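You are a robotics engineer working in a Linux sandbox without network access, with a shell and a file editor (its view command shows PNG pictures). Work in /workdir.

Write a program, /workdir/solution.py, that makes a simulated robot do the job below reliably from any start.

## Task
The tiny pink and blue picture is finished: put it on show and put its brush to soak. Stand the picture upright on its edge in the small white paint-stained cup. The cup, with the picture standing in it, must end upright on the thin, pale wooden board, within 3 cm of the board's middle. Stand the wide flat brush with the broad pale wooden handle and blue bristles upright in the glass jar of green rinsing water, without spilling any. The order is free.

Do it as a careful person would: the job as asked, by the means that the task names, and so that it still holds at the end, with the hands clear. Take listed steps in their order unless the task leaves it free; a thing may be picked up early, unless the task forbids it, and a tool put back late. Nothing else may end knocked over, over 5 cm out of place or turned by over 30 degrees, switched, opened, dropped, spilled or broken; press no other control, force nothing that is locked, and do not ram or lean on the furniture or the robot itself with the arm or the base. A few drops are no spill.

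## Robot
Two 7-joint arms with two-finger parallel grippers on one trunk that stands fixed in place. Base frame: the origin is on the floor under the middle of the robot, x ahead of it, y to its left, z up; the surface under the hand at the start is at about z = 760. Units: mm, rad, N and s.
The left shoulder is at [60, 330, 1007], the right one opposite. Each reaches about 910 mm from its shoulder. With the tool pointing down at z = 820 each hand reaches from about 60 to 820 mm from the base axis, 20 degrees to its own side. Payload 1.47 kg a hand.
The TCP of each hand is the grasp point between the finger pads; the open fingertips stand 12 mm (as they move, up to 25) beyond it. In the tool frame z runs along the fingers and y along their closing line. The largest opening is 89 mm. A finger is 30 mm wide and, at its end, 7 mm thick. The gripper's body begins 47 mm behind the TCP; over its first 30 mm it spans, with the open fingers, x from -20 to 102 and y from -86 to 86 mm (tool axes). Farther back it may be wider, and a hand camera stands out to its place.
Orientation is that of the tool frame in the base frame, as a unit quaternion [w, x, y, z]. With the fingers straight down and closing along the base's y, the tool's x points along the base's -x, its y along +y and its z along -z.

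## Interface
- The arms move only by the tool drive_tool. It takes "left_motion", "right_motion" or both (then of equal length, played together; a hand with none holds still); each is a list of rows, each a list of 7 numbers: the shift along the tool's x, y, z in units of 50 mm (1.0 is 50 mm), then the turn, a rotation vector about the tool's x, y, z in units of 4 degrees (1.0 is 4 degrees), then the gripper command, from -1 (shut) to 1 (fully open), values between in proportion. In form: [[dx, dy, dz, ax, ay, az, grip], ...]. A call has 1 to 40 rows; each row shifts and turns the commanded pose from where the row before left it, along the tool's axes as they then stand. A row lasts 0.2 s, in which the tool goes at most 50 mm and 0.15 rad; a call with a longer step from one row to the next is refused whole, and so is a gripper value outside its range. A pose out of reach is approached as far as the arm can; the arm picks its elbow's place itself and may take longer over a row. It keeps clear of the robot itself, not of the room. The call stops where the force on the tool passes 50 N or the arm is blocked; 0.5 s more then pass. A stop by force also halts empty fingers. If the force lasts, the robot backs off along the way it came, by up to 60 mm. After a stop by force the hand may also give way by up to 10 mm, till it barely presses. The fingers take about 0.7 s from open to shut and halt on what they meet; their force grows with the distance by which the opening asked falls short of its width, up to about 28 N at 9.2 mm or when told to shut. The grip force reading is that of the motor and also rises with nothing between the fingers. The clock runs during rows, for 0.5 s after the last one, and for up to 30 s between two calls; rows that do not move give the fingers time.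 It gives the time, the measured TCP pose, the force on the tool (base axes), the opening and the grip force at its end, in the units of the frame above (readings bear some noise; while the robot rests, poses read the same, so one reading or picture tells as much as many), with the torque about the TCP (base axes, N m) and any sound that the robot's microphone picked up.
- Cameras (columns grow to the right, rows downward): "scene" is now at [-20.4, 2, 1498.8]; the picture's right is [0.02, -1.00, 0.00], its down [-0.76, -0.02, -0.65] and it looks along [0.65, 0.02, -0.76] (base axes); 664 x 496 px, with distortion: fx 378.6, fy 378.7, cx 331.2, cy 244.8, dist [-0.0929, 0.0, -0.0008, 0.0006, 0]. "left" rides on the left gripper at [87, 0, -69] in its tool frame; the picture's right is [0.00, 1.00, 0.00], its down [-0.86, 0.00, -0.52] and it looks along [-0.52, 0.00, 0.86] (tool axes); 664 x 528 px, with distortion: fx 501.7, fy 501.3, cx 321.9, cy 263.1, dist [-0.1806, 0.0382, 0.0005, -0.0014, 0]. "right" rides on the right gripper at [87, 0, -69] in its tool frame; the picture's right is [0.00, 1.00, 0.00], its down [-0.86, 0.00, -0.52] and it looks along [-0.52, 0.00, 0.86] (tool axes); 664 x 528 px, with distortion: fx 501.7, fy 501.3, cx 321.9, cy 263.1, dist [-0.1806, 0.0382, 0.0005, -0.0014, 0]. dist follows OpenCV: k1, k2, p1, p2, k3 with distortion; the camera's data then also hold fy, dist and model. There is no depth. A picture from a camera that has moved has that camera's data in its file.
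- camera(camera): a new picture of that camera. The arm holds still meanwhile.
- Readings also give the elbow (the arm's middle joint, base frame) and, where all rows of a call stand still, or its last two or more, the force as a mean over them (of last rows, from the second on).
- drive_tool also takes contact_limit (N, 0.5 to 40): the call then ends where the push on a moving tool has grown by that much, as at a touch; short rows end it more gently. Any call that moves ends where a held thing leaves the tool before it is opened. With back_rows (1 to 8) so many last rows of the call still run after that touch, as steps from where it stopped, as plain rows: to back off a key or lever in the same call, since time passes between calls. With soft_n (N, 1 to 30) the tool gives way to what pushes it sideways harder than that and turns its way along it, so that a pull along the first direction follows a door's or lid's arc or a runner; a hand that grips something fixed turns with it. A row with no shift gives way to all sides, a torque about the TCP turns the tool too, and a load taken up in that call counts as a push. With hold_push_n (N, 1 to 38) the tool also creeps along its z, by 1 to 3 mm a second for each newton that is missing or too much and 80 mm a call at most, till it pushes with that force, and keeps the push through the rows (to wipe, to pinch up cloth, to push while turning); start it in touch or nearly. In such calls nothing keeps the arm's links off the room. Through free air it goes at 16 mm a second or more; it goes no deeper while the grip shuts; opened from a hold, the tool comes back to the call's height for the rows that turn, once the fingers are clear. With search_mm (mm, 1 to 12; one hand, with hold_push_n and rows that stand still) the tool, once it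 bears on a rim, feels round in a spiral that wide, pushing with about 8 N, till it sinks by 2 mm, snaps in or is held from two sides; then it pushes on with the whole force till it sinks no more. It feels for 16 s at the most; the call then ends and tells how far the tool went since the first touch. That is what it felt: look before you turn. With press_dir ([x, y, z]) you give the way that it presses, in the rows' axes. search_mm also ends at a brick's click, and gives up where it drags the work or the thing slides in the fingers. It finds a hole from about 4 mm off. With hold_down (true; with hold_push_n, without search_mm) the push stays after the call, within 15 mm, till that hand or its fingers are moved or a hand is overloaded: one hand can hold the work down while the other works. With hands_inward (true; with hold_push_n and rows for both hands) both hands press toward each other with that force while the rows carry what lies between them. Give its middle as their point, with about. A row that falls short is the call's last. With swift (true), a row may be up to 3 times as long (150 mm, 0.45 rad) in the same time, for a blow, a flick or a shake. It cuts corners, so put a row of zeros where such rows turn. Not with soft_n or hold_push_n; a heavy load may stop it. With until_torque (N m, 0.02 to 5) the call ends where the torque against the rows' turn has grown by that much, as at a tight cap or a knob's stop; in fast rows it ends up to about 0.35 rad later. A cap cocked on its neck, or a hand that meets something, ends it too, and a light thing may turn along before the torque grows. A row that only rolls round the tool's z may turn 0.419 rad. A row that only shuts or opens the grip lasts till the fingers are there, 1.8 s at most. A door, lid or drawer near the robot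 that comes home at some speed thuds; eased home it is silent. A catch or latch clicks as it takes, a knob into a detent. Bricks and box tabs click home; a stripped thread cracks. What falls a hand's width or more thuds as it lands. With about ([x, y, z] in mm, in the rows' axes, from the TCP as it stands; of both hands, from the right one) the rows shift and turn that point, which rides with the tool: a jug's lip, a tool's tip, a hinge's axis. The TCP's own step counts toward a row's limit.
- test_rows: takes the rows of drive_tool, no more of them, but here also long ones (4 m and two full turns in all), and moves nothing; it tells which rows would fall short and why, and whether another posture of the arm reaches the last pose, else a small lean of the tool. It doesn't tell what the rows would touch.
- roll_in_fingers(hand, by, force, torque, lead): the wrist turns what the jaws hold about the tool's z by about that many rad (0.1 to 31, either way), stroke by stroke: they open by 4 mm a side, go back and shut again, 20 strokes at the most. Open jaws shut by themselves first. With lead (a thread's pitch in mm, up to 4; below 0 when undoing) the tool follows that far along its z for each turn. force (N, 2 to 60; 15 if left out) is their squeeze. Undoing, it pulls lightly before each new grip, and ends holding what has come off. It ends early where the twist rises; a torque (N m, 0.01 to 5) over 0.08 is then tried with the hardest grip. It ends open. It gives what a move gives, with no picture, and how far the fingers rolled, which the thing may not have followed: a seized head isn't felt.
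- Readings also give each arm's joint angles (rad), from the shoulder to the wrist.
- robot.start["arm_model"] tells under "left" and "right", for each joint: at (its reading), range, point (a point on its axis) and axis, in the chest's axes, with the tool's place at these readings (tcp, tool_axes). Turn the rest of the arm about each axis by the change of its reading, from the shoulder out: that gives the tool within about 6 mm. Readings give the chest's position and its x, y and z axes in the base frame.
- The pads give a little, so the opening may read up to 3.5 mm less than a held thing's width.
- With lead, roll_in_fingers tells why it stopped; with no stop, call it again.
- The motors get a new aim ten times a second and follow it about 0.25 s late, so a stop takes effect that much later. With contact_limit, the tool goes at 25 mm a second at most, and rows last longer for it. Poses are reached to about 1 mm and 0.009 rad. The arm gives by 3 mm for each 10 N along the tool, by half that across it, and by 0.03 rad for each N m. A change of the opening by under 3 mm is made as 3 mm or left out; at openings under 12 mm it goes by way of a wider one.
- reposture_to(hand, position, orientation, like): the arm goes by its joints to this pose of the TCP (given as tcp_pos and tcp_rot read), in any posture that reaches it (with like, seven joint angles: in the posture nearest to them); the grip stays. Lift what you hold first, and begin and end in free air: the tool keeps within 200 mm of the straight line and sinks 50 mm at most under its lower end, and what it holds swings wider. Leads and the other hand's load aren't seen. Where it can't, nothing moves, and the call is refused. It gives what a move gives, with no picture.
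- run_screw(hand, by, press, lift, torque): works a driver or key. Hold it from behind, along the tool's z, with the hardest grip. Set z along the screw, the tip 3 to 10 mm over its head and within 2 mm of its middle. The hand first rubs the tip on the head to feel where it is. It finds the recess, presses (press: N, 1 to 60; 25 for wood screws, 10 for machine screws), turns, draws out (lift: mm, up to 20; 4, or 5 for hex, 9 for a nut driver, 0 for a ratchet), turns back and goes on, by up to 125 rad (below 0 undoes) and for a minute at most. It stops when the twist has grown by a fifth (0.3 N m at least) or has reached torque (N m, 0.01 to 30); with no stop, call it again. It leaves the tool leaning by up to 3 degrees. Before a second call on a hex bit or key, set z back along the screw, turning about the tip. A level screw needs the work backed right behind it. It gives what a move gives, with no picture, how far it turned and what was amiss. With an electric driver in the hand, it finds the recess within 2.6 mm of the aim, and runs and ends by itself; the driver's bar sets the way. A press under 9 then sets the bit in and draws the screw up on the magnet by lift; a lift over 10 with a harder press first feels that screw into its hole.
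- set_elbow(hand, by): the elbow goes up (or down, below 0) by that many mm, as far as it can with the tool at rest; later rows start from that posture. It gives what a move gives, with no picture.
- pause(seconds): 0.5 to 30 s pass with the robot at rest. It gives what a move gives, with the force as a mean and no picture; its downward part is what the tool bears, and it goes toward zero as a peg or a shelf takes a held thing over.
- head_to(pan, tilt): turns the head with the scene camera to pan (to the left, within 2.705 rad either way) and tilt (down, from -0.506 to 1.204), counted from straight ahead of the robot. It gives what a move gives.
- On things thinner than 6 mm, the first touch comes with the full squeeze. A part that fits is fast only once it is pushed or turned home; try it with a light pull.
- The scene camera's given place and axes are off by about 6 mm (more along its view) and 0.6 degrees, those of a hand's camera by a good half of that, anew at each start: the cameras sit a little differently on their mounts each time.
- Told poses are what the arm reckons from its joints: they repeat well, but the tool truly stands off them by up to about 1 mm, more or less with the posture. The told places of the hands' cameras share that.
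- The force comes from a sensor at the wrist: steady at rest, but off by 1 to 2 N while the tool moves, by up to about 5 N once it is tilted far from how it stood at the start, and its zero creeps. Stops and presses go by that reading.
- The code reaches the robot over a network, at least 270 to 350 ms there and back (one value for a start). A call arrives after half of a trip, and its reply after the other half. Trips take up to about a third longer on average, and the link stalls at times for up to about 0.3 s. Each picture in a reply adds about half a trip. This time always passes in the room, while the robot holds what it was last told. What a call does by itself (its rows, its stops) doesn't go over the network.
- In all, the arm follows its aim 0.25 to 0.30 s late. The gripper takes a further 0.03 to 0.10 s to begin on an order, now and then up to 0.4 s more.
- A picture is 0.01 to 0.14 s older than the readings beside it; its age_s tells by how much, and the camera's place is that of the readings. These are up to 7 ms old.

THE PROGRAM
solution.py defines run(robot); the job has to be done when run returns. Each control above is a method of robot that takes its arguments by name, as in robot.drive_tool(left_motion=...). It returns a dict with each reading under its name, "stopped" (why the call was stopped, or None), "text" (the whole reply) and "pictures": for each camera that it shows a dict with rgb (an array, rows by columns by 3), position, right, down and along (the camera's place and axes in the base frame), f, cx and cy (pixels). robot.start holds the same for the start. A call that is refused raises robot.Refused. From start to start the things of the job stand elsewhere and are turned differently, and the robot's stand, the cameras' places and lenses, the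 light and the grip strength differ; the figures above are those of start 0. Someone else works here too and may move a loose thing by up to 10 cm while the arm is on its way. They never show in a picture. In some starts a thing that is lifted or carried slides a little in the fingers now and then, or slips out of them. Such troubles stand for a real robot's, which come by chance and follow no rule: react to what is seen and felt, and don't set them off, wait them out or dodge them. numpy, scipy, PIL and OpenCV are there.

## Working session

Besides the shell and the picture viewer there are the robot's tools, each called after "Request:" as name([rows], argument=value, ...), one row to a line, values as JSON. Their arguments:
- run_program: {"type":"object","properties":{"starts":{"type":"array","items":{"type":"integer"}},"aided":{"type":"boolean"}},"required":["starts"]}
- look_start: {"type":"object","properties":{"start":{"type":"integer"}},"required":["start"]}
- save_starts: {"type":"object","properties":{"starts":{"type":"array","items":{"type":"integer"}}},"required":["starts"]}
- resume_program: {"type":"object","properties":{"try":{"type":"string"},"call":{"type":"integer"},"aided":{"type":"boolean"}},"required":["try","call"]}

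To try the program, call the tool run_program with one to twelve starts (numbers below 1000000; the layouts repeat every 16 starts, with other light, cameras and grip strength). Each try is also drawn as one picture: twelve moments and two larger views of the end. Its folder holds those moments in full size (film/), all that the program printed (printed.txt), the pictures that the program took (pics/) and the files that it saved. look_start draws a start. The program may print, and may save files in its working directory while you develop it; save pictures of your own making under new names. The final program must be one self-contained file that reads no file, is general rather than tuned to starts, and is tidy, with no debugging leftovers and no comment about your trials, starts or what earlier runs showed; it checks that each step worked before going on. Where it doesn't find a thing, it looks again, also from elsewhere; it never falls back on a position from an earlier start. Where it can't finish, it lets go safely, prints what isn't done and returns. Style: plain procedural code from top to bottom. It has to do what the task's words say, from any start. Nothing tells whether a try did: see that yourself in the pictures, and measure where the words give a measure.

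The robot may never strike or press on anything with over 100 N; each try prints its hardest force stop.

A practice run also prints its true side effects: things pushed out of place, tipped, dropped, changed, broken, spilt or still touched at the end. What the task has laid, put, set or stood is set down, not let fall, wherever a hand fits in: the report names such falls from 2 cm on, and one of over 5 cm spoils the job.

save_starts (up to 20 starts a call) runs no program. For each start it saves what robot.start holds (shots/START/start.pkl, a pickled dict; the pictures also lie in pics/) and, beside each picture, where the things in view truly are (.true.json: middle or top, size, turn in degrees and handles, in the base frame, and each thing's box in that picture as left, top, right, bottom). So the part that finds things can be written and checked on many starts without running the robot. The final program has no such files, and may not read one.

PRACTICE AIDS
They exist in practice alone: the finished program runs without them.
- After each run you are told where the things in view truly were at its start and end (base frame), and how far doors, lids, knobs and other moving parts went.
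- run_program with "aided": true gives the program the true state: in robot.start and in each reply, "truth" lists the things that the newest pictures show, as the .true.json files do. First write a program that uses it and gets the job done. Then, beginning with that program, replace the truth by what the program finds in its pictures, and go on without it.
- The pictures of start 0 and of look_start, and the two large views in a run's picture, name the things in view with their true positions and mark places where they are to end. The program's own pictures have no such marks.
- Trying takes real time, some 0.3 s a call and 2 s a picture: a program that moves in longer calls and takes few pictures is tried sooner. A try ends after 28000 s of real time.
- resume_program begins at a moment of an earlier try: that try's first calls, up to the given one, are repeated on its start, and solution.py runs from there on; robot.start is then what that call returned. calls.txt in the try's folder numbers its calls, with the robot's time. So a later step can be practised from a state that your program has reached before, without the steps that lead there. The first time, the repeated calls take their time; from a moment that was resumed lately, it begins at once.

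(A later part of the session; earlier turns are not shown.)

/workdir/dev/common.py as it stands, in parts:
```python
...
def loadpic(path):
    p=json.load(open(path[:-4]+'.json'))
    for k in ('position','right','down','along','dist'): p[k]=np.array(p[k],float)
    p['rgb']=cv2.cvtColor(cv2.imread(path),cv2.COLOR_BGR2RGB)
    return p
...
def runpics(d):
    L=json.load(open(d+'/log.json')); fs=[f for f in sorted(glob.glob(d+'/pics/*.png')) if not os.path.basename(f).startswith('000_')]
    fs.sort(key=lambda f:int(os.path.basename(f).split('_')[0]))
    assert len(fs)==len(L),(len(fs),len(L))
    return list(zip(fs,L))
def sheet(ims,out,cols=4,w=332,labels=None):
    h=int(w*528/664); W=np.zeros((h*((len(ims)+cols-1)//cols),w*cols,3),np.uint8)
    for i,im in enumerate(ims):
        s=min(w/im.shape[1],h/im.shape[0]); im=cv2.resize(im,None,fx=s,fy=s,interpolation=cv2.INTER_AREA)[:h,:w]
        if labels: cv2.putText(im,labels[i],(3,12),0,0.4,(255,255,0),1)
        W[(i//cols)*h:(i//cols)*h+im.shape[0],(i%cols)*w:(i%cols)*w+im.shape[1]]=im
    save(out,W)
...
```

```bash
cd /workdir; ls; ls dev runs; cat dev/motion.py; cat dev/vision.py
```

```text
dev
pics
runs
shots
solution.py
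start0
dev:
c_brush.png
c_cup.png
c_jar.png
c_tile.png
colors.py
common.py
crops.py
ev1.pkl
ev1.py
ev2.py
kin.py
m1.png
m1.py
m2.png
m3.png
m4.png
m5.png
motion.py
scenes0.png
scenes1.png
scenes2.png
scenes3.png
show.sh
truth.py
vision.py

runs:
002_start0
003_start0
004_start0
005_start0
006_start1
006_start11
006_start3
006_start7
import numpy as np
from scipy.spatial.transform import Rotation

SHOULDER = {"left": np.array([60.0, 330.0]), "right": np.array([60.0, -330.0])}
SIDE = {"left": 1.0, "right": -1.0}
DOWN = np.array([0.0, 0.0, -1.0])

def wrap(a): return (a + np.pi) % (2 * np.pi) - np.pi
def heading(yaw): return np.array([np.cos(yaw), np.sin(yaw), 0.0])
def turn(v): return Rotation.from_rotvec(v).as_matrix()
def turn_between(a, b): return Rotation.from_matrix(a.T @ b).as_rotvec()
def axes(x, z): return np.column_stack([x, np.cross(z, x), z])
def tool_axes(yaw, lean=(0.0, 0.0, 0.0)): return turn(lean) @ axes(heading(yaw), DOWN)
def yaw_and_lean(R):
    n = np.cross(DOWN, R[:, 2])
    lean = n / max(np.linalg.norm(n), 1e-9) * np.arccos(np.clip(DOWN @ R[:, 2], -1, 1))
    x = turn(-lean) @ R[:, 0]
    return np.arctan2(x[1], x[0]), lean
def bearing(hand, p):
    d = np.asarray(p)[:2] - SHOULDER[hand]
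    return np.arctan2(d[1], d[0])
def measured(st, hand):
    w, x, y, z = st["last"][hand + "_tcp_rot"]
    return np.array(st["last"][hand + "_tcp_pos"]), Rotation.from_quat([x, y, z, w]).as_matrix()
def begin(robot):
    st = {"robot": robot, "last": robot.start, "aim": {}, "width": {}}
    for h in SIDE:
        st["aim"][h] = measured(st, h); st["width"][h] = 89.0
    return st
def move(st, hand, p, R, width=None, step=30.0, **opt):
    if width is not None: st["width"][hand] = width
    p = np.asarray(p, float)
    p0, R0 = st["aim"][hand]
    y0, l0 = yaw_and_lean(R0); y1, l1 = yaw_and_lean(R)
    q = st["last"][hand + "_joint angles"]
    near = bearing(hand, p0) + SIDE[hand] * q[6]
    y0 = near + wrap(y0 - near)
    y1 = bearing(hand, p) + wrap(y1 - bearing(hand, p))
    n = int(max(1, np.ceil(np.linalg.norm(p - p0) / step), np.ceil((abs(y1 - y0) + np.linalg.norm(l1 - l0)) / 0.13)))
    poses = [(p0 + t * (p - p0), tool_axes(y0 + t * (y1 - y0), l0 + t * (l1 - l0))) for t in np.linspace(0, 1, n + 1)]
    rows = [[*(A.T @ (b - a) / 50), *(np.degrees(turn_between(A, B)) / 4), st["width"][hand] / 44.5 - 1] for (a, A), (b, B) in zip(poses, poses[1:])]
    for i in range(0, n, 40):
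        st["last"] = r = st["robot"].drive_tool(**{hand + "_motion": np.array(rows[i:i + 40]).tolist()}, **opt)
        if r["stopped"]: break
    P, Q = measured(st, hand)
    e = np.linalg.norm(P - p); a = np.linalg.norm(turn_between(Q, R))
    print(hand, p.round(1), 'err', (P - p).round(1), round(np.degrees(a), 2), 'w', r[hand + '_width'], r[hand + '_grip_force'], 'F', r[hand + '_contact_force'], 'q', r[hand + '_joint angles'], r['stopped'] or '', r['clock'])
    st["aim"][hand] = (P, Q) if r["stopped"] or e > 3 or a > 0.03 else (p, R)
    return not r["stopped"] and e < 3 and a < 0.03
import cv2
import numpy as np
from scipy import ndimage

TABLE = 760.0

# For each thing: the size and height of the face that is looked for, the picture channel in which
# its outline stands out, how many turns of it look different, and its colour patches as
# (colour, range along it, range to either side of its middle line).
THINGS = {
    "tile": dict(size=(68, 40), top=4, edge="value", yaws=np.arange(0, 180, 6),
                 patches=[("blue", (-28, 28), (0, 3)), ("pink", (-28, 28), (14, 17))]),
    "brush": dict(size=(148, 16), top=6, edge="value", yaws=np.arange(0, 360, 3),
                  patches=[("wood", (-68, 18), (0, 3)), ("white", (30, 48), (0, 3)), ("blue", (59, 69), (0, 3))]),
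    "board": dict(size=(120, 80), top=9, edge="warmth", yaws=np.arange(0, 180, 4),
                  patches=[("wood", (-54, 54), (12, 34))]),
    "cup": dict(size=(64.5,), top=60, edge="whiteness", yaws=[0], patches=[("white", (-20, 20), (7, 20))]),
    "jar": dict(size=(79,), top=56, edge="green", yaws=[0], patches=[("water", (-25, 25), (8, 25))]),
}
CELL = 2.0

def wrap(a): return (a + np.pi) % (2 * np.pi) - np.pi
def ramp(x, low, high):
    return np.clip((x - low) / (high - low), 0, 1)


def add_colours(pic):
    r, g, b = cv2.split(cv2.GaussianBlur(pic["rgb"].astype(np.float32), (0, 0), 0.6))
    value, least = np.maximum(np.maximum(r, g), b), np.minimum(np.minimum(r, g), b)
    red, blue = np.log((r + 5) / (g + 5)), np.log((b + 5) / (g + 5))
    glare = 0.5 * ramp(least, 170, 230)
    pic.update(
        value=value, whiteness=least, warmth=r - b, green=g,
        wood=ramp(r - b, 28, 50) * ramp(red, -0.06, 0.0) * ramp(-blue, 0.12, 0.22),
        blue=np.maximum(glare, ramp(b - r, 4, 16) * ramp(blue, -0.08, 0.0)),
        pink=np.maximum(glare, ramp(red, 0.0, 0.08) * ramp(blue, -0.26, -0.16) * ramp(r, 40, 60)),
        water=np.maximum(glare, ramp(-red, 0.05, 0.13) * ramp(-red, 0.55, 0.42) * ramp(blue, -0.4, -0.3)
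                         * ramp(-blue, 0.0, 0.07) * ramp(g, 45, 70)),
        white=ramp(least, 35, 55) * ramp(abs(red), 0.2, 0.12) * ramp(blue, -0.32, -0.22))
    return pic


def pixels(pic, points):
    d = points - pic["position"]
    depth = np.maximum(d @ pic["along"], 1.0)
    x, y = d @ pic["right"] / depth, d @ pic["down"] / depth
    k1, k2, p1, p2, k3 = pic["dist"]
    r2 = np.minimum(x * x + y * y, 2.0)
    gain = 1 + r2 * (k1 + r2 * (k2 + r2 * k3))
    u = pic["cx"] + pic["f"] * (x * gain + 2 * p1 * x * y + p2 * (r2 + 2 * x * x))
    v = pic["cy"] + pic["fy"] * (y * gain + p1 * (r2 + 2 * y * y) + 2 * p2 * x * y)
    return u.astype(np.float32), v.astype(np.float32)


def sample(pic, channel, points, outside=0.0):
    return cv2.remap(pic[channel], *pixels(pic, points), cv2.INTER_LINEAR, borderValue=outside)


def on_plane(plane, xy):
    origin, axes = plane
    return origin + xy @ axes[:, :2].T


def level(z):
    return np.array([0.0, 0.0, z]), np.eye(3)


def spin(yaw):
    return np.array([[np.cos(yaw), -np.sin(yaw)], [np.sin(yaw), np.cos(yaw)]])


def rough_matches(pic, name, plane, centre, span):
    """The few best places for a thing by its colours and outline, as (pose, colour score)."""
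    thing = THINGS[name]
    n = int((span + np.linalg.norm(thing["size"]) / 2) / CELL) + 3
    grid = np.dstack(np.mgrid[-n:n + 1, -n:n + 1]) * CELL + centre
    points = on_plane(plane, grid)
    patches = [(sample(pic, colour, points),
                np.array([(u, side * v) for u in np.linspace(*along, 6) for v in across for side in (1, -1)]))
               for colour, along, across in thing["patches"]]
    slope = np.nan_to_num(np.gradient(cv2.GaussianBlur(sample(pic, thing["edge"], points, np.nan), (5, 5), 0.9)))
    slope /= np.hypot(*slope) + 3
    likely = cv2.blur(patches[0][0], (int(min(thing["size"]) / CELL),) * 2) > 0.15
    cells = np.flatnonzero(likely & (abs(grid - centre).max(2) <= span))[:, None]
    rim, normals = outline(name)
    best = np.zeros((3, likely.size))
    for yaw in np.radians(thing["yaws"]):
        def under(image, xy):
            return image.take(cells + np.rint(xy @ spin(yaw).T / CELL).astype(int) @ (2 * n + 1, 1))
        colour = np.prod([under(image, xy).mean(1) for image, xy in patches], 0)
        edge = -sum(under(slope[k], rim) @ (normals @ spin(yaw).T)[:, k] for k in (0, 1)) / len(rim)
        better = colour * edge > best[0, cells[:, 0]]
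        best[:, cells[better, 0]] = np.array([colour * edge, colour, np.full(len(cells), yaw)])[:, better]
    score = best[0].reshape(likely.shape)
    peaks = np.flatnonzero((score == ndimage.maximum_filter(score, 9)) & (score > 0.03))
    return [(np.r_[grid.reshape(-1, 2)[i], best[2, i]], best[1, i]) for i in peaks[np.argsort(-best[0, peaks])][:5]]


def outline(name):
    half = np.array(THINGS[name]["size"]) / 2
    if len(half) == 1:
        a = np.linspace(0, 2 * np.pi, 72, endpoint=False)
        normals = np.c_[np.cos(a), np.sin(a)]
        return half * normals, normals
    points, normals = [], []
    for n in np.array([(1, 0), (0, 1), (-1, 0), (0, -1)]):
        reach = half @ abs(n[::-1]) - 3
        for t in np.linspace(-reach, reach, 10 + int(reach / 5)):
            points.append(n * half + t * n[::-1])
            normals.append(n)
    return np.array(points), np.array(normals, float)


def fit_outline(pic, name, plane, pose):
    """Fit the outline to the picture's edges; gives the pose and the share of the outline that was seen."""
    points, normals = outline(name)
    pose = np.array(pose, float)
    pixel = np.linalg.norm(on_plane(plane, pose[:2]) - pic["position"]) / pic["f"]
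    step, near = max(0.3, pixel / 2), max(1.3, pixel)
    for window in (5, 3, 3):
        arm, n = points @ spin(pose[2]).T, normals @ spin(pose[2]).T
        offsets = np.arange(-(window + 2 * pixel), window + 2 * pixel, step)
        rays = pose[:2] + arm[:, None] + offsets[:, None] * n[:, None]
        side = (n[:, ::-1] * (1, -1))[:, None]
        profile = np.mean([sample(pic, THINGS[name]["edge"], on_plane(plane, rays + t * side), np.nan) for t in (-1, 0, 1)], 0)
        fall = np.nan_to_num(-ndimage.gaussian_filter1d(profile, 1.5, axis=1, order=1, mode="nearest"))
        at = fall.argmax(1)
        strong = (fall.max(1) > 2.5) & (at > 0) & (at < len(offsets) - 1)
        jacobian = np.c_[n, (arm[:, 0] * n[:, 1] - arm[:, 1] * n[:, 0]) / 40]
        shift = np.zeros(3)
        for scale in (4, 2, 1, 1, 0.7):
            miss = offsets[at] - jacobian @ shift
            weight = strong / (1 + (miss / (scale * near)) ** 2) ** 2
            shift = np.linalg.solve((jacobian.T * weight) @ jacobian + 0.05 * np.eye(3), (jacobian.T * weight) @ offsets[at])
        pose += shift * (1, 1, 1 / 40)
    return pose, np.mean(strong & (abs(miss) < near))


def find(pic, name, centre, span, plane=None, count=4):
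    plane = plane or level(TABLE + THINGS[name]["top"])
    found = []
    for pose, colour in rough_matches(pic, name, plane, np.asarray(centre[:2], float), span):
        pose, edge = fit_outline(pic, name, plane, pose)
        found.append((colour * edge ** 2, pose, colour, edge))
    return sorted(found, key=lambda f: -f[0])
```

```bash
cd /workdir; cat solution.py; cat dev/common.py; cat dev/show.sh
```

```text
import numpy as np
from scipy.spatial.transform import Rotation

SHOULDER = {"left": np.array([60.0, 330.0]), "right": np.array([60.0, -330.0])}
SIDE = {"left": 1.0, "right": -1.0}
DOWN = np.array([0.0, 0.0, -1.0])

def wrap(a): return (a + np.pi) % (2 * np.pi) - np.pi
def heading(yaw): return np.array([np.cos(yaw), np.sin(yaw), 0.0])
def turn(v): return Rotation.from_rotvec(v).as_matrix()
def turn_between(a, b): return Rotation.from_matrix(a.T @ b).as_rotvec()
def axes(x, z): return np.column_stack([x, np.cross(z, x), z])
def tool_axes(yaw, lean=(0.0, 0.0, 0.0)): return turn(lean) @ axes(heading(yaw), DOWN)
def yaw_and_lean(R):
    n = np.cross(DOWN, R[:, 2])
    lean = n / max(np.linalg.norm(n), 1e-9) * np.arccos(np.clip(DOWN @ R[:, 2], -1, 1))
    x = turn(-lean) @ R[:, 0]
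    return np.arctan2(x[1], x[0]), lean
def bearing(hand, p):
    d = np.asarray(p)[:2] - SHOULDER[hand]
    return np.arctan2(d[1], d[0])
def measured(st, hand):
    w, x, y, z = st["last"][hand + "_tcp_rot"]
    return np.array(st["last"][hand + "_tcp_pos"]), Rotation.from_quat([x, y, z, w]).as_matrix()
def begin(robot):
    st = {"robot": robot, "last": robot.start, "aim": {}, "width": {}}
    for h in SIDE:
        st["aim"][h] = measured(st, h); st["width"][h] = 89.0
    return st
def move(st, hand, p, R, width=None, step=30.0, **opt):
    if width is not None: st["width"][hand] = width
    p = np.asarray(p, float)
    p0, R0 = st["aim"][hand]
    y0, l0 = yaw_and_lean(R0); y1, l1 = yaw_and_lean(R)
    q = st["last"][hand + "_joint angles"]
    near = bearing(hand, p0) + SIDE[hand] * q[6]
    y0 = near + wrap(y0 - near)
    y1 = bearing(hand, p) + wrap(y1 - bearing(hand, p))
    n = int(max(1, np.ceil(np.linalg.norm(p - p0) / step), np.ceil((abs(y1 - y0) + np.linalg.norm(l1 - l0)) / 0.13)))
    poses = [(p0 + t * (p - p0), tool_axes(y0 + t * (y1 - y0), l0 + t * (l1 - l0))) for t in np.linspace(0, 1, n + 1)]
    rows = [[*(A.T @ (b - a) / 50), *(np.degrees(turn_between(A, B)) / 4), st["width"][hand] / 44.5 - 1] for (a, A), (b, B) in zip(poses, poses[1:])]
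    for i in range(0, n, 40):
        st["last"] = r = st["robot"].drive_tool(**{hand + "_motion": np.array(rows[i:i + 40]).tolist()}, **opt)
        if r["stopped"]: break
    P, Q = measured(st, hand)
    e = np.linalg.norm(P - p); a = np.linalg.norm(turn_between(Q, R))
    print(hand, p.round(1), 'err', (P - p).round(1), round(np.degrees(a), 2), 'w', r[hand + '_width'], r[hand + '_grip_force'], 'F', r[hand + '_contact_force'], 'q', r[hand + '_joint angles'], r['stopped'] or '', r['clock'])
    st["aim"][hand] = (P, Q) if r["stopped"] or e > 3 or a > 0.03 else (p + 0.5 * (P - p), R @ turn(0.5 * turn_between(R, Q)))
    return not r["stopped"] and e < 3 and a < 0.03
import json
LOGF=open('log.txt','w')
def print(*a):
    LOGF.write(' '.join(map(str,a))+'\n'); LOGF.flush()
TABLE=760.0
NAMES={'tile':'acrylic picture tile','cup':'white mixing cup','board':'birch plaque','brush':'flat wash brush','jar':'rinsing jar'}
OTHER={'left':'right','right':'left'}
FLAT={'tile':dict(length=68,width=40,thick=4,grip_at=12,overlap=20),'brush':dict(length=148,width=16,thick=6,grip_at=5,overlap=30)}
LOG=[]
def snap(st,cam,tag):
    r=st['robot'].camera(camera=cam)
    T={k:t for k,n in NAMES.items() for t in r['truth'] if t['name']==n}
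    LOG.append(dict(cam=cam,tag=tag,pos=list(map(float,r['pictures'][cam]['position'])),truth=T,clock=st['last']['clock'],tcp=[st['last'].get(cam+'_tcp_pos'),st['last'].get(cam+'_tcp_rot')]))
    json.dump(LOG,open('log.json','w'))
    for k,t in T.items():
        yaw=np.radians(t.get('yaw',0)-(54 if k=='tile' else 0))
        new=np.array([*t['centre'][:2],yaw])
        old=st['at'].get(k)
        if old is not None and np.linalg.norm(old[:2]-new[:2])>3: print('  moved',k,old.round(1),t['centre'])
        st['at'][k]=new
    print('  snap',cam,tag,{k:(t['centre'],t.get('tilt'),t.get('foot_top_z')) for k,t in T.items() if k in tag})
    return T
def reach(w): return np.interp(w,[0,16,40,56,72,89],[24.6,24.8,23.7,21.4,17.6,12])
def hand_points(w):
    pts=[(15,w/2+13,reach(w)),(15,w/2+13,-20),(10,51+0.39*w,-45),(22,52,-47),(35,52,-130)]
    pts=[(sx*x,sy*y,z) for x,y,z in pts for sx in (1,-1) for sy in (1,-1)]
    return np.array(pts+[(110,0,-75),(90,13,-62),(90,-13,-62),(60,0,-100)])
def clearance(st,p,R,w,skip=()):
    P=p+hand_points(w)@R.T
    obs=[(*st['at'][n][:2],r,top) for n,r,top in (('jar',42,865),('cup',33,830)) if n not in skip]
    if p[0]>550: obs.append((p[0]+105,p[1],45,990))
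    return min([100]+[np.maximum(np.hypot(P[:,0]-x,P[:,1]-y)-r,P[:,2]-top).min() for x,y,r,top in obs])
def ease(hand,p,yaw):
    d=np.linalg.norm(p[:2]-SHOULDER[hand])
    return min(0,620-d)*0.3+min(0,690-d)*5-d*0.01+min(0,165-abs(np.degrees(wrap(yaw-bearing(hand,p)))))*10
def park(st,hand):
    p,R=st['aim'][hand]
    if p[2]<940: move(st,hand,(p[0],p[1],950),R)
    move(st,hand,(330,330*SIDE[hand],1000),tool_axes(-SIDE[hand]*np.pi/2))
def xyz(a,z): return np.array([a[0],a[1],z])
def fingers(st,hand,w):
    st['width'][hand]=w
    st['last']=r=st['robot'].drive_tool(**{hand+'_motion':[[0,0,0,0,0,0,w/44.5-1]]})
    print('  fingers',hand,w,'->',r[hand+'_width'],r[hand+'_grip_force'],r[hand+'_contact_force'],r['stopped'],r['clock'])
    return r[hand+'_width']
def move_cup(st):
    cup,board=st['at']['cup'],st['at']['board']
    opts=[(min(25,clearance(st,xyz(cup,818),tool_axes(y),80,['cup']))+ease(h,cup,y)+ease(h,board,bearing(h,board))-3*np.cos(y),h,y) for h in SIDE for y in np.radians(np.arange(0,360,15))]
    s,h,yaw=max(opts); print('cup',s,h,np.degrees(yaw))
    R=tool_axes(yaw)
    move(st,h,xyz(cup,950),R,80); snap(st,h,'cup high')
    move(st,h,xyz(st['at']['cup'],950),tool_axes(bearing(h,cup)+wrap(yaw-bearing(h,cup))*0.1),80); snap(st,h,'cup high2')
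    move(st,h,xyz(st['at']['cup'],950),R,80)
    for i in range(3):
        cup=st['at']['cup']
        move(st,h,xyz(cup,862),R); snap(st,h,'cup low')
        if np.linalg.norm(cup[:2]-st['at']['cup'][:2])<3: break
        move(st,h,xyz(cup,920),R); move(st,h,xyz(st['at']['cup'],920),R)
    move(st,h,xyz(cup,818),R,step=5,contact_limit=3)
    fingers(st,h,60)
    move(st,h,xyz(cup,863),R,step=10); snap(st,h,'cup lifted')
    board=st['at']['board']; jar=st['at']['jar']
    opts=[(min(25,clearance(st,xyz(board,827),tool_axes(y),80,['cup']))+ease(h,board,y)-3*abs(wrap(y-bearing(h,board))-wrap(yaw-bearing(h,cup))),y) for y in np.radians(np.arange(0,360,15))]
    R=tool_axes(max(opts)[1])
    d=board[:2]-cup[:2]; t=np.clip((jar[:2]-cup[:2])@d/(d@d),0,1); off=cup[:2]+t*d-jar[:2]
    if 0<t<1 and np.linalg.norm(off)<110:
        n=np.array([d[1],-d[0]])/np.linalg.norm(d); n*=-np.sign(n[0])
        move(st,h,xyz(jar[:2]+125*n,863),st['aim'][h][1],step=15)
    move(st,h,xyz(board,863),R,step=15); snap(st,h,'cup over board')
    board=st['at']['board']
    move(st,h,xyz(board,863),R,step=15)
    move(st,h,xyz(board,825),R,step=2,contact_limit=2.5)
    fingers(st,h,80)
    move(st,h,xyz(board,950),R); snap(st,h,'cup placed')
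    park(st,h)
def stand(st,name,into):
    f=FLAT[name]; at=st['at'][name]; goal=st['at'][into]; w=f['width']+16
    opts=[]
    for h in SIDE:
        for flip in ((0,np.pi) if name=='tile' else (0,)):
            y=at[2]+flip; p=xyz(at,784)+f['grip_at']*heading(y)
            opts.append((min(25,clearance(st,p,tool_axes(y),w))+ease(h,p,y)+ease(OTHER[h],goal,bearing(OTHER[h],goal)),h,flip))
    s,a,flip=max(opts); b=OTHER[a]; print(name,a,flip,s)
    for z,tag in ((950,'high'),(830,'low')):
        at=st['at'][name]; y=at[2]+flip; p=xyz(at,z)+f['grip_at']*heading(y)
        move(st,a,p,tool_axes(y),w); snap(st,a,name+' '+tag)
    if np.linalg.norm(at[:2]-st['at'][name][:2])>3:
        move(st,a,xyz(p,900),tool_axes(y))
        at=st['at'][name]; y=at[2]+flip; p=xyz(at,900)+f['grip_at']*heading(y)
        move(st,a,p,tool_axes(y)); move(st,a,xyz(p,830),tool_axes(y)); snap(st,a,name+' low')
    at=st['at'][name]; y=at[2]+flip; p=xyz(at,792)+f['grip_at']*heading(y); R=tool_axes(y)
    move(st,a,p,R,step=15)
    move(st,a,xyz(p,TABLE+reach(w)-3),R,step=1.5,contact_limit=2.5)
    z=measured(st,a)[0][2]+reach(f['width'])-reach(w)+0.3
    move(st,a,xyz(p,z),R)
    fingers(st,a,0)
    move(st,a,xyz(p,905),R,step=15); snap(st,a,name+' lifted')
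    s=2**-.5; sg=-SIDE[a]
    A=axes(np.array([0,-sg*s,-s]),np.array([0,sg*s,-s])); pa=np.array([390,-sg*20,925.])
    move(st,a,pa,A,step=20); snap(st,a,name+' offered')
    B=axes(np.array([1.,0,0]),A[:,0])
    pb=pa+A@np.array([-(f['grip_at']+f['length']/2)+f['overlap']-24.7,0,reach(f['width'])+0.3-f['thick']/2])
    move(st,b,pb-60*B[:,2],B,30)
    move(st,b,pb,B,step=5,contact_limit=3); snap(st,a,name+' both')
    fingers(st,b,0)
    fingers(st,a,f['width']+20)
    move(st,a,pa-50*A[:,2],A); snap(st,a,name+' handed')
    park(st,a)
    L=f['length']-f['overlap']+24.7
    goal=st['at'][into]; rim,floor=(829,772) if into=='cup' else (865,765)
    yaw=bearing(b,goal)-SIDE[b]*np.pi/2
    lean=np.zeros(3); tipxy=goal[:2]
    if into=='jar':
        u=heading(bearing(b,goal)); lean=np.cross(DOWN,u)*np.radians(11); tipxy=goal[:2]-8*u[:2]
    R=tool_axes(yaw,lean)
    top=xyz(goal,rim+20)-L*R[:,2]
    move(st,b,xyz(pb,max(top[2],pb[2])),tool_axes(0),step=20)
    move(st,b,top,R,step=20); snap(st,b,name+' over '+into); snap(st,'scene',name+' over '+into)
    tipxy=tipxy+st['at'][into][:2]-goal[:2]
    move(st,b,xyz(st['at'][into],rim+20)-L*R[:,2],R,step=10)
    move(st,b,xyz(st['at'][into],rim-20)-L*R[:,2],R,step=5,contact_limit=2.5); snap(st,b,name+' in '+into)
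    move(st,b,xyz(tipxy,floor+12)-L*R[:,2],R,step=5,contact_limit=2.5)
    move(st,b,xyz(tipxy,floor-6)-L*R[:,2],R,step=1,contact_limit=1.5); snap(st,b,name+' down '+into)
    print('tip',measured(st,b)[0]+L*R[:,2])
    fingers(st,b,16)
    move(st,b,st['aim'][b][0]-50*R[:,2],R,step=10); snap(st,b,name+' released '+into)
    park(st,b)
def run(robot):
    st=begin(robot); st['at']={}
    for h in SIDE: park(st,h)
    snap(st,'scene','survey')
    for h in SIDE:
        move(st,h,(300,230*SIDE[h],1080),tool_axes(np.radians(-SIDE[h]*140),np.cross(DOWN,heading(np.radians(-SIDE[h]*40)))*0.1)); snap(st,h,'survey')
    for h in SIDE: park(st,h)
    snap(st,'scene','survey')
    move_cup(st)
    snap(st,'scene','survey')
    stand(st,'tile','cup')
    snap(st,'scene','survey')
    stand(st,'brush','jar')
    snap(st,'scene','tile cup brush jar board')
import json,pickle,numpy as np,cv2
def project(pic,P):
    P=np.asarray(P,float); d=P-np.asarray(pic['position'])
    z=d@np.asarray(pic['along']); x=d@np.asarray(pic['right'])/z; y=d@np.asarray(pic['down'])/z
    k1,k2,p1,p2,k3=pic['dist']; r2=x*x+y*y; g=1+r2*(k1+r2*(k2+r2*k3))
    u=x*g+2*p1*x*y+p2*(r2+2*x*x); v=y*g+p1*(r2+2*y*y)+2*p2*x*y
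    return np.stack([pic['f']*u+pic['cx'],pic['fy']*v+pic['cy']],-1)
def rect(pic,c,z,half,res,yaw=0):
    n=int(half/res); a=(np.arange(-n,n+1))*res
    U,V=np.meshgrid(a,-a); cs,sn=np.cos(yaw),np.sin(yaw)
    P=np.stack([c[0]+U*cs-V*sn,c[1]+U*sn+V*cs,np.full_like(U,z)],-1)
    uv=project(pic,P).astype(np.float32)
    return cv2.remap(pic['rgb'],uv[...,0],uv[...,1],cv2.INTER_CUBIC)
def shot(s):
    st=pickle.load(open(f'/workdir/shots/{s}/start.pkl','rb'))
    T={}
    for c in ['scene','left','right']:
        for t in json.load(open(f'/workdir/shots/{s}/pics/000_{c}.true.json'))['things']: T[t['name']]=t
    return st,T
def grid(im,res,step=10):
    im=im.copy(); n=im.shape[0]//2
    for k in range(-20,21):
        p=int(round(n+k*step/res))
        for j in range(-20,21):
            q=int(round(n+j*step/res))
            if 0<=p<im.shape[0] and 0<=q<im.shape[0]: cv2.circle(im,(p,q),1,(255,0,0),-1)
    return im
def save(name,rgb): cv2.imwrite(name,cv2.cvtColor(rgb,cv2.COLOR_RGB2BGR))
def loadpic(path):
    p=json.load(open(path[:-4]+'.json'))
    for k in ('position','right','down','along','dist'): p[k]=np.array(p[k],float)
    p['rgb']=cv2.cvtColor(cv2.imread(path),cv2.COLOR_BGR2RGB)
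    return p
def plane(pic,o,u,v,hu,hv,res):
    U,V=np.meshgrid(np.arange(-hu,hu+res/2,res),np.arange(-hv,hv+res/2,res))
    P=np.array(o,float)+U[...,None]*np.array(u,float)+V[...,None]*np.array(v,float)
    uv=project(pic,P).astype(np.float32)
    return cv2.remap(pic['rgb'],uv[...,0],uv[...,1],cv2.INTER_CUBIC)
import glob,os
def runpics(d):
    L=json.load(open(d+'/log.json')); fs=[f for f in sorted(glob.glob(d+'/pics/*.png')) if not os.path.basename(f).startswith('000_')]
    fs.sort(key=lambda f:int(os.path.basename(f).split('_')[0]))
    assert len(fs)==len(L),(len(fs),len(L))
    return list(zip(fs,L))
def sheet(ims,out,cols=4,w=332,labels=None):
    h=int(w*528/664); W=np.zeros((h*((len(ims)+cols-1)//cols),w*cols,3),np.uint8)
    for i,im in enumerate(ims):
        s=min(w/im.shape[1],h/im.shape[0]); im=cv2.resize(im,None,fx=s,fy=s,interpolation=cv2.INTER_AREA)[:h,:w]
        if labels: cv2.putText(im,labels[i],(3,12),0,0.4,(255,255,0),1)
        W[(i//cols)*h:(i//cols)*h+im.shape[0],(i%cols)*w:(i%cols)*w+im.shape[1]]=im
    save(out,W)
NAMES={'tile':'acrylic picture tile','cup':'white mixing cup','board':'birch plaque','brush':'flat wash brush','jar':'rinsing jar'}
def tpose(k,t): return np.array([*t['centre'][:2],np.radians(t.get('yaw',0)-(53.15 if k=='tile' else 0))])
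#!/bin/bash
sed -E 's/ q \[[^]]*\]//; s/stopped in row ([0-9]+) \([a-z]+ hand\): the force on the tool changed.*got/TOUCH \1/' $1/log.txt | cut -c1-${2:-200}
```

View /workdir/start0/pics/000_scene.png

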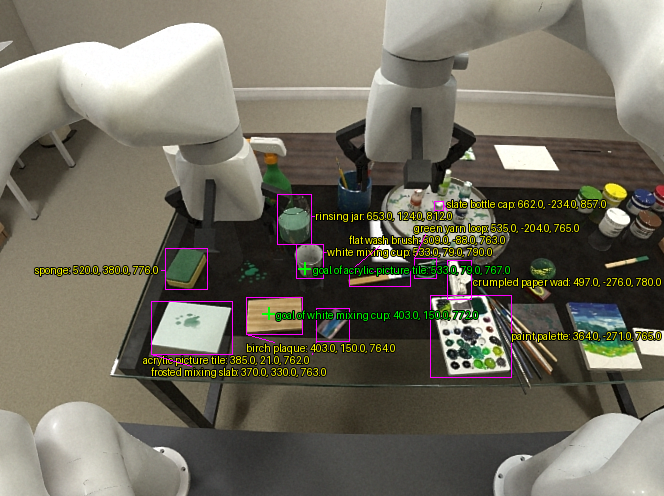

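```bash
cd /workdir/dev; cat > m1.py <<'E'
from common import *
import sys
R=runpics(sys.argv[1])
ims=[loadpic(f)['rgb'] for f,l in R]
sheet(ims,'m1.png',cols=6,w=300,labels=[f"{i} {l['cam']} {l['tag']}" for i,(f,l) in enumerate(R)])
E
python m1.py ../runs/006_start3; ./show.sh ../runs/006_start3 170 | head -120
```

```text
left [ 330.  330. 1000.] err [0.4 0.5 0.5] 0.27 w 88.9 0.1 F [-0.3, -0.5, 0.0]  3.4
right [ 330. -330. 1000.] err [-0.2 -0.3 -0.5] 0.08 w 88.9 0.1 F [-0.2, -0.1, -0.3]  6.8
  snap scene survey {}
left [ 300.  230. 1080.] err [-0.5 -0.4  0.4] 0.28 w 88.9 0.0 F [-0.1, 0.2, 0.0]  9.9
  snap left survey {}
right [ 300. -230. 1080.] err [0.1 0.1 0.6] 0.22 w 88.9 0.0 F [-0.3, 0.1, 0.1]  12.9
  snap right survey {}
left [ 330.  330. 1000.] err [ 0.   0.5 -0.3] 0.16 w 88.9 0.0 F [0.0, 0.1, -0.3]  15.9
right [ 330. -330. 1000.] err [-0.8 -0.2 -0.8] 0.14 w 88.9 0.0 F [0.1, 0.0, -0.2]  18.4
  snap scene survey {}
cup 10.164827244886506 left 180.0
left [637.  50. 950.] err [-0.5 -1.6 -1.2] 0.4 w 80.2 0.1 F [-0.2, -0.1, 0.3]  22.6
  snap left cup high {'cup': ([637.0, 50.0, 790.0], 0, [760.0, 820.0])}
left [637.  50. 950.] err [-0.9 -1.3 -0.7] 0.45 w 80.2 0.1 F [0.1, 0.0, 0.1]  27.7
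  snap left cup high2 {'cup': ([637.0, 50.0, 790.0], 0, [760.0, 820.0])}
left [637.  50. 950.] err [-1.  -1.2 -0.1] 0.16 w 80.2 0.0 F [-0.1, 0.3, -0.4]  32.9
left [637.  50. 862.] err [-0.8 -0.4 -0.6] 0.11 w 80.2 0.0 F [0.2, 0.2, 0.3]  34.3
  snap left cup low {'cup': ([637.0, 50.0, 790.0], 0, [760.0, 820.0])}
left [637.  50. 818.] err [-0.7 -0.7 -0.9] 0.11 w 80.2 0.0 F [-0.1, 0.3, -0.1]  37.5
  fingers left 60 -> 62.3 7.3 [-0.2, 0.1, 0.4] None 39.5
left [637.  50. 863.] err [ 0.  -0.2 -0.6] 0.36 w 62.3 7.2 F [-0.2, -0.3, -0.1]  41.4
  snap left cup lifted {'cup': ([637.0, 50.0, 835.0], 0, [805.0, 866.0])}
left [437.  -1. 863.] err [-0.9  0.3  0.5] 0.26 w 62.3 7.3 F [0.0, -0.4, -0.5]  45.6
  moved cup [637.   50.   -1.1] [437.0, -1.0, 836.0]
  snap left cup over board {'cup': ([437.0, -1.0, 836.0], 0, [806.0, 867.0]), 'board': ([437.0, -1.0, 764.0], 0, [760.0, 769.0])}
left [437.  -1. 863.] err [-0.5  0.3  0.4] 0.31 w 62.3 7.9 F [0.1, -0.2, -0.3]  47.1
left [437.  -1. 825.] err [0.5 0.1 1.7] 0.54 w 62.3 7.4 F [-0.2, -0.1, 0.8] TOUCH 20 52.1
  fingers left 80 -> 79.4 0.0 [-0.3, -0.2, 0.1] None 53.4
left [437.  -1. 950.] err [-0.7  0.1  0.1] 0.13 w 79.4 0.0 F [0.1, -0.2, -0.3]  55.3
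  snap left cup placed {'cup': ([438.0, -1.0, 799.0], 0, [769.0, 829.0])}
left [ 330.  330. 1000.] err [-1.8 -0.3 -0.7] 0.4 w 79.4 0.0 F [0.0, -0.1, 0.0]  59.6
  snap scene survey {}
tile left 3.141592653589793 5.297444293880895
left [531.3  10.9 950. ] err [-0.4  0.3 -1. ] 0.34 w 55.5 0.1 F [-0.1, -0.3, -0.4]  63.7
  snap left tile high {'tile': ([541.0, 18.0, 762.0], 0, [760.0, 764.0])}
left [531.3  10.9 830. ] err [0.4 0.4 0. ] 0.4 w 55.5 0.0 F [0.0, -0.4, 0.5]  65.9
  snap left tile low {'tile': ([541.0, 18.0, 762.0], 0, [760.0, 764.0])}
left [531.3  10.9 792. ] err [ 0.5  0.2 -0.4] 0.16 w 55.5 0.0 F [0.0, -0.4, 0.0]  67.9
left [531.3  10.9 778.4] err [ 0.5 -0.1  3.8] 0.28 w 55.5 0.0 F [0.2, -0.4, 0.3] TOUCH 9 70.5
left [531.3  10.9 784.8] err [-0.4  0.2 -0.7] 0.38 w 55.5 0.0 F [0.3, -0.5, 0.2]  71.5
  fingers left 0 -> 41.0 28.5 [0.0, 0.0, 0.0] None 73.4
left [531.3  10.9 905. ] err [-0.3  0.4  0.7] 0.43 w 41.0 27.8 F [0.2, -0.3, -0.2]  76.0
  snap left tile lifted {'tile': ([541.0, 19.0, 883.0], 0, [880.0, 885.0])}
left [390.  20. 925.] err [-0.5  0.4  0.4] 0.29 w 41.0 27.8 F [0.1, -0.8, 0.0]  85.0
  moved tile [541.   19.    0.6] [389.0, -5.0, 919.0]
  snap left tile offered {'tile': ([389.0, -5.0, 919.0], 45, [879.0, 958.0])}
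right [390.  -73.8 987.7] err [-0.1  0.6  0.6] 0.4 w 29.6 0.0 F [-0.3, -0.2, -0.7]  90.1
right [390.  -31.4 945.3] err [0.  0.5 0.8] 0.33 w 29.6 0.1 F [-0.1, -0.4, -0.3]  93.4
  snap left tile both {'tile': ([390.0, -5.0, 918.0], 45, [879.0, 958.0])}
  fingers right 0 -> 4.2 26.1 [0.0, -1.0, -0.3] None 95.3
  fingers left 60 -> 60.0 0.1 [0.1, -0.3, -0.2] None 97.0
left [390.   55.4 960.4] err [-0.7  0.8 -0.2] 0.24 w 60.0 0.0 F [0.6, -0.6, 0.1]  98.3
  snap left tile handed {'tile': ([389.0, -4.0, 919.0], 45, [879.0, 958.0])}
left [ 330.  330. 1000.] err [ 0.7 -0.2  0.3] 0.23 w 60.0 0.1 F [-0.3, -0.4, 0.1]  105.8
right [390.  -31.4 945.3] err [-0.1  0.2 -0.3] 0.23 w 4.2 25.7 F [0.0, -0.4, -0.9]  108.3
right [438.   -1.  921.7] err [ 0.5 -0.3  0.9] 0.29 w 4.2 25.5 F [0.0, -0.2, -0.9]  112.7
  moved tile [389.   -4.   -1.4] [439.0, -1.0, 884.0]
  snap right tile over cup {'tile': ([439.0, -1.0, 884.0], 90, [831.0, 938.0]), 'cup': ([438.0, -1.0, 799.0], 0, [769.0, 829.0])}
  snap scene tile over cup {'tile': ([438.0, -1.0, 884.0], 90, [831.0, 938.0]), 'cup': ([438.0, -1.0, 799.0], 0, [769.0, 829.0])}
right [438.   -1.  921.7] err [-1.  -0.2 -0.5] 0.29 w 4.2 25.9 F [-0.3, -0.4, -1.0]  114.8
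right [438.   -1.  881.7] err [ 0.1  0.7 -0.1] 0.22 w 4.2 26.1 F [0.1, -0.2, -0.9]  117.2
  snap right tile in cup {'tile': ([439.0, -1.0, 844.0], 90, [790.0, 897.0]), 'cup': ([438.0, -1.0, 799.0], 0, [769.0, 829.0])}
right [438.   -1.  856.7] err [-0.3 -0.1 -0.2] 0.22 w 4.2 25.6 F [-0.3, 0.0, 0.0]  119.6
right [438.   -1.  838.7] err [0.3 0.4 7.4] 0.32 w 4.2 25.3 F [0.0, -0.5, -0.1] TOUCH 14 123.1
  snap right tile down cup {'tile': ([439.0, -1.0, 808.0], 90, [754.0, 862.0]), 'cup': ([438.0, -1.0, 799.0], 0, [769.0, 829.0])}
tip [ 4.383e+02 -6.000e-01  7.734e+02]
  fingers right 16 -> 16.0 0.0 [-0.1, -0.5, -0.4] None 124.9
right [ 4.383e+02 -6.000e-01  8.961e+02] err [-0.5  0.  -0.3] 0.25 w 16.0 0.0 F [0.0, -0.6, -0.6]  126.7
  snap right tile released cup {'tile': ([439.0, -1.0, 808.0], 90, [754.0, 862.0]), 'cup': ([438.0, -1.0, 799.0], 0, [769.0, 829.0])}
right [ 4.38e+02 -6.00e-01  9.50e+02] err [-0.6 -0.2 -0.1] 0.12 w 16.0 0.0 F [-0.6, -0.1, -0.7]  128.5
right [ 330. -330. 1000.] err [-0.6 -0.4  0.8] 0.4 w 16.0 0.0 F [0.1, -0.5, -0.4]  131.8
  snap scene survey {}
brush right 0 10.788971530429379
right [484.1 -98.2 950. ] err [ 0.9  0.5 -0.6] 0.36 w 31.9 0.2 F [0.3, 0.5, 0.0]  135.3
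  snap right brush high {'brush': ([489.0, -99.0, 763.0], 0, [760.0, 766.0])}
right [484.1 -98.2 830. ] err [-0.2 -0.5 -1. ] 0.33 w 31.9 0.0 F [0.0, 0.2, -0.3]  137.4
  snap right brush low {'brush': ([489.0, -99.0, 763.0], 0, [760.0, 766.0])}
right [484.1 -98.2 792. ] err [-0.5 -0.2  0.1] 0.33 w 31.9 0.2 F [0.2, 0.1, 0.2]  139.4
right [484.1 -98.2 781.1] err [0.  0.  3.9] 0.49 w 31.9 0.0 F [0.1, -0.7, -0.2] TOUCH 7 141.9
right [484.1 -98.2 786. ] err [ 0.1  0.1 -0. ] 0.48 w 31.9 0.2 F [-0.1, -0.3, -0.4]  143.0
  fingers right 0 -> 16.3 28.2 [-0.1, 0.1, -0.3] None 144.5
right [484.1 -98.2 905. ] err [-0.2 -0.4  0.2] 0.13 w 16.3 28.1 F [0.1, 0.3, -0.6]  147.0
  snap right brush lifted {'brush': ([489.0, -99.0, 882.0], 0, [879.0, 885.0])}
right [390. -20. 925.] err [0.2 0.  0. ] 0.33 w 16.3 28.0 F [0.3, 0.0, -0.3]  157.6
  moved brush [489. -99.   3.] [390.0, 0.0, 912.0]
  snap right brush offered {'brush': ([390.0, 0.0, 912.0], 45, [858.0, 967.0])}
left [ 390.    90.2 1003.9] err [ 0.7 -0.3 -0.8] 0.24 w 30.0 0.1 F [0.2, -0.4, -0.2]  162.7
left [390.   47.7 961.5] err [ 0.5 -0.1 -0.6] 0.08 w 30.0 0.1 F [-0.1, -0.3, 0.1]  166.0
  snap right brush both {'brush': ([390.0, 0.0, 912.0], 45, [858.0, 967.0])}
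  fingers left 0 -> 5.7 26.8 [0.0, -0.3, 0.4] None 168.0
  fingers right 36 -> 35.3 0.0 [0.1, -0.2, -0.6] None 169.3
right [390.  -55.4 960.4] err [-0.4 -0.2 -0.3] 0.18 w 35.3 0.0 F [0.0, 0.3, -0.7]  170.5
  snap right brush handed {'brush': ([390.0, 0.0, 912.0], 45, [858.0, 967.0])}
right [ 330. -330. 1000.] err [0.1 0.1 1. ] 0.23 w 35.3 0.0 F [-0.2, -0.1, -0.7]  178.1
left [ 390.    47.7 1025.1] err [ 0.8 -0.2 -0.3] 0.67 w 5.7 26.3 F [0.0, -0.6, -0.3]  180.4
left [ 508.   268.7 1025.1] err [ 0.5  0.2 -1.3] 0.1 w 5.7 26.9 F [0.2, -0.3, -0.5]  184.2
  moved brush [390.    0.   -1.6] [521.0, 267.0, 957.0]
  snap left brush over jar {'brush': ([521.0, 267.0, 957.0], 101, [883.0, 1030.0]), 'jar': ([535.0, 265.0, 812.0], 0, [760.0, 865.0])}
  snap scene brush over jar {'brush': ([521.0, 267.0, 957.0], 101, [883.0, 1030.0]), 'jar': ([535.0, 265.0, 812.0], 0, [760.0, 865.0])}
left [ 508.   268.7 1025.1] err [ 0.3 -0.5 -0.1] 0.16 w 5.7 26.7 F [-0.1, -0.6, -0.1]  186.3
left [508.  268.7 985.1] err [-0.3 -0.4 -0.1] 0.27 w 5.7 26.8 F [-0.1, -0.3, -0.1]  188.8
  snap left brush in jar {'brush': ([520.0, 266.0, 918.0], 101, [844.0, 991.0]), 'jar': ([535.0, 265.0, 812.0], 0, [760.0, 865.0])}
left [500.1 269.8 917.1] err [-1.   0.1 -1. ] 0.36 w 5.7 26.0 F [0.0, -0.4, 0.0]  192.9
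left [500.1 269.8 899.1] err [-0.4 -0.1  6. ] 0.41 w 5.7 27.1 F [0.1, -0.5, 0.3] TOUCH 13 196.3
  moved brush [ 5.20e+02  2.66e+02 -2.00e-01] [513.0, 268.0, 838.0]
  snap left brush down jar {'brush': ([513.0, 268.0, 838.0], 101, [765.0, 912.0]), 'jar': ([535.0, 265.0, 812.0], 0, [760.0, 865.0])}
tip [526.67703241 266.00840609 765.02180092]
  fingers left 16 -> 16.0 0.0 [0.3, -0.8, 0.1] None 198.0
left [490.2 271.  954.2] err [ 0.2 -0.5  0.7] 0.2 w 16.0 0.0 F [0.1, -0.8, 0.4]  200.1
  snap left brush released jar {'brush': ([511.0, 267.0, 838.0], 102, [765.0, 911.0]), 'jar': ([535.0, 265.0, 812.0], 0, [760.0, 865.0])}
left [ 330.  330. 1000.] err [-0.6 -0.2  0.2] 0.36 w 16.0 0.1 F [0.0, -0.2, 0.2]  202.7
  snap scene tile cup brush jar board {'tile': ([439.0, -1.0, 808.0], 90, [754.0, 862.0]), 'cup': ([438.0, -1.0, 799.0], 0, [769.0, 829.0]), 'board': ([437.0, -1.0, 764.0
```

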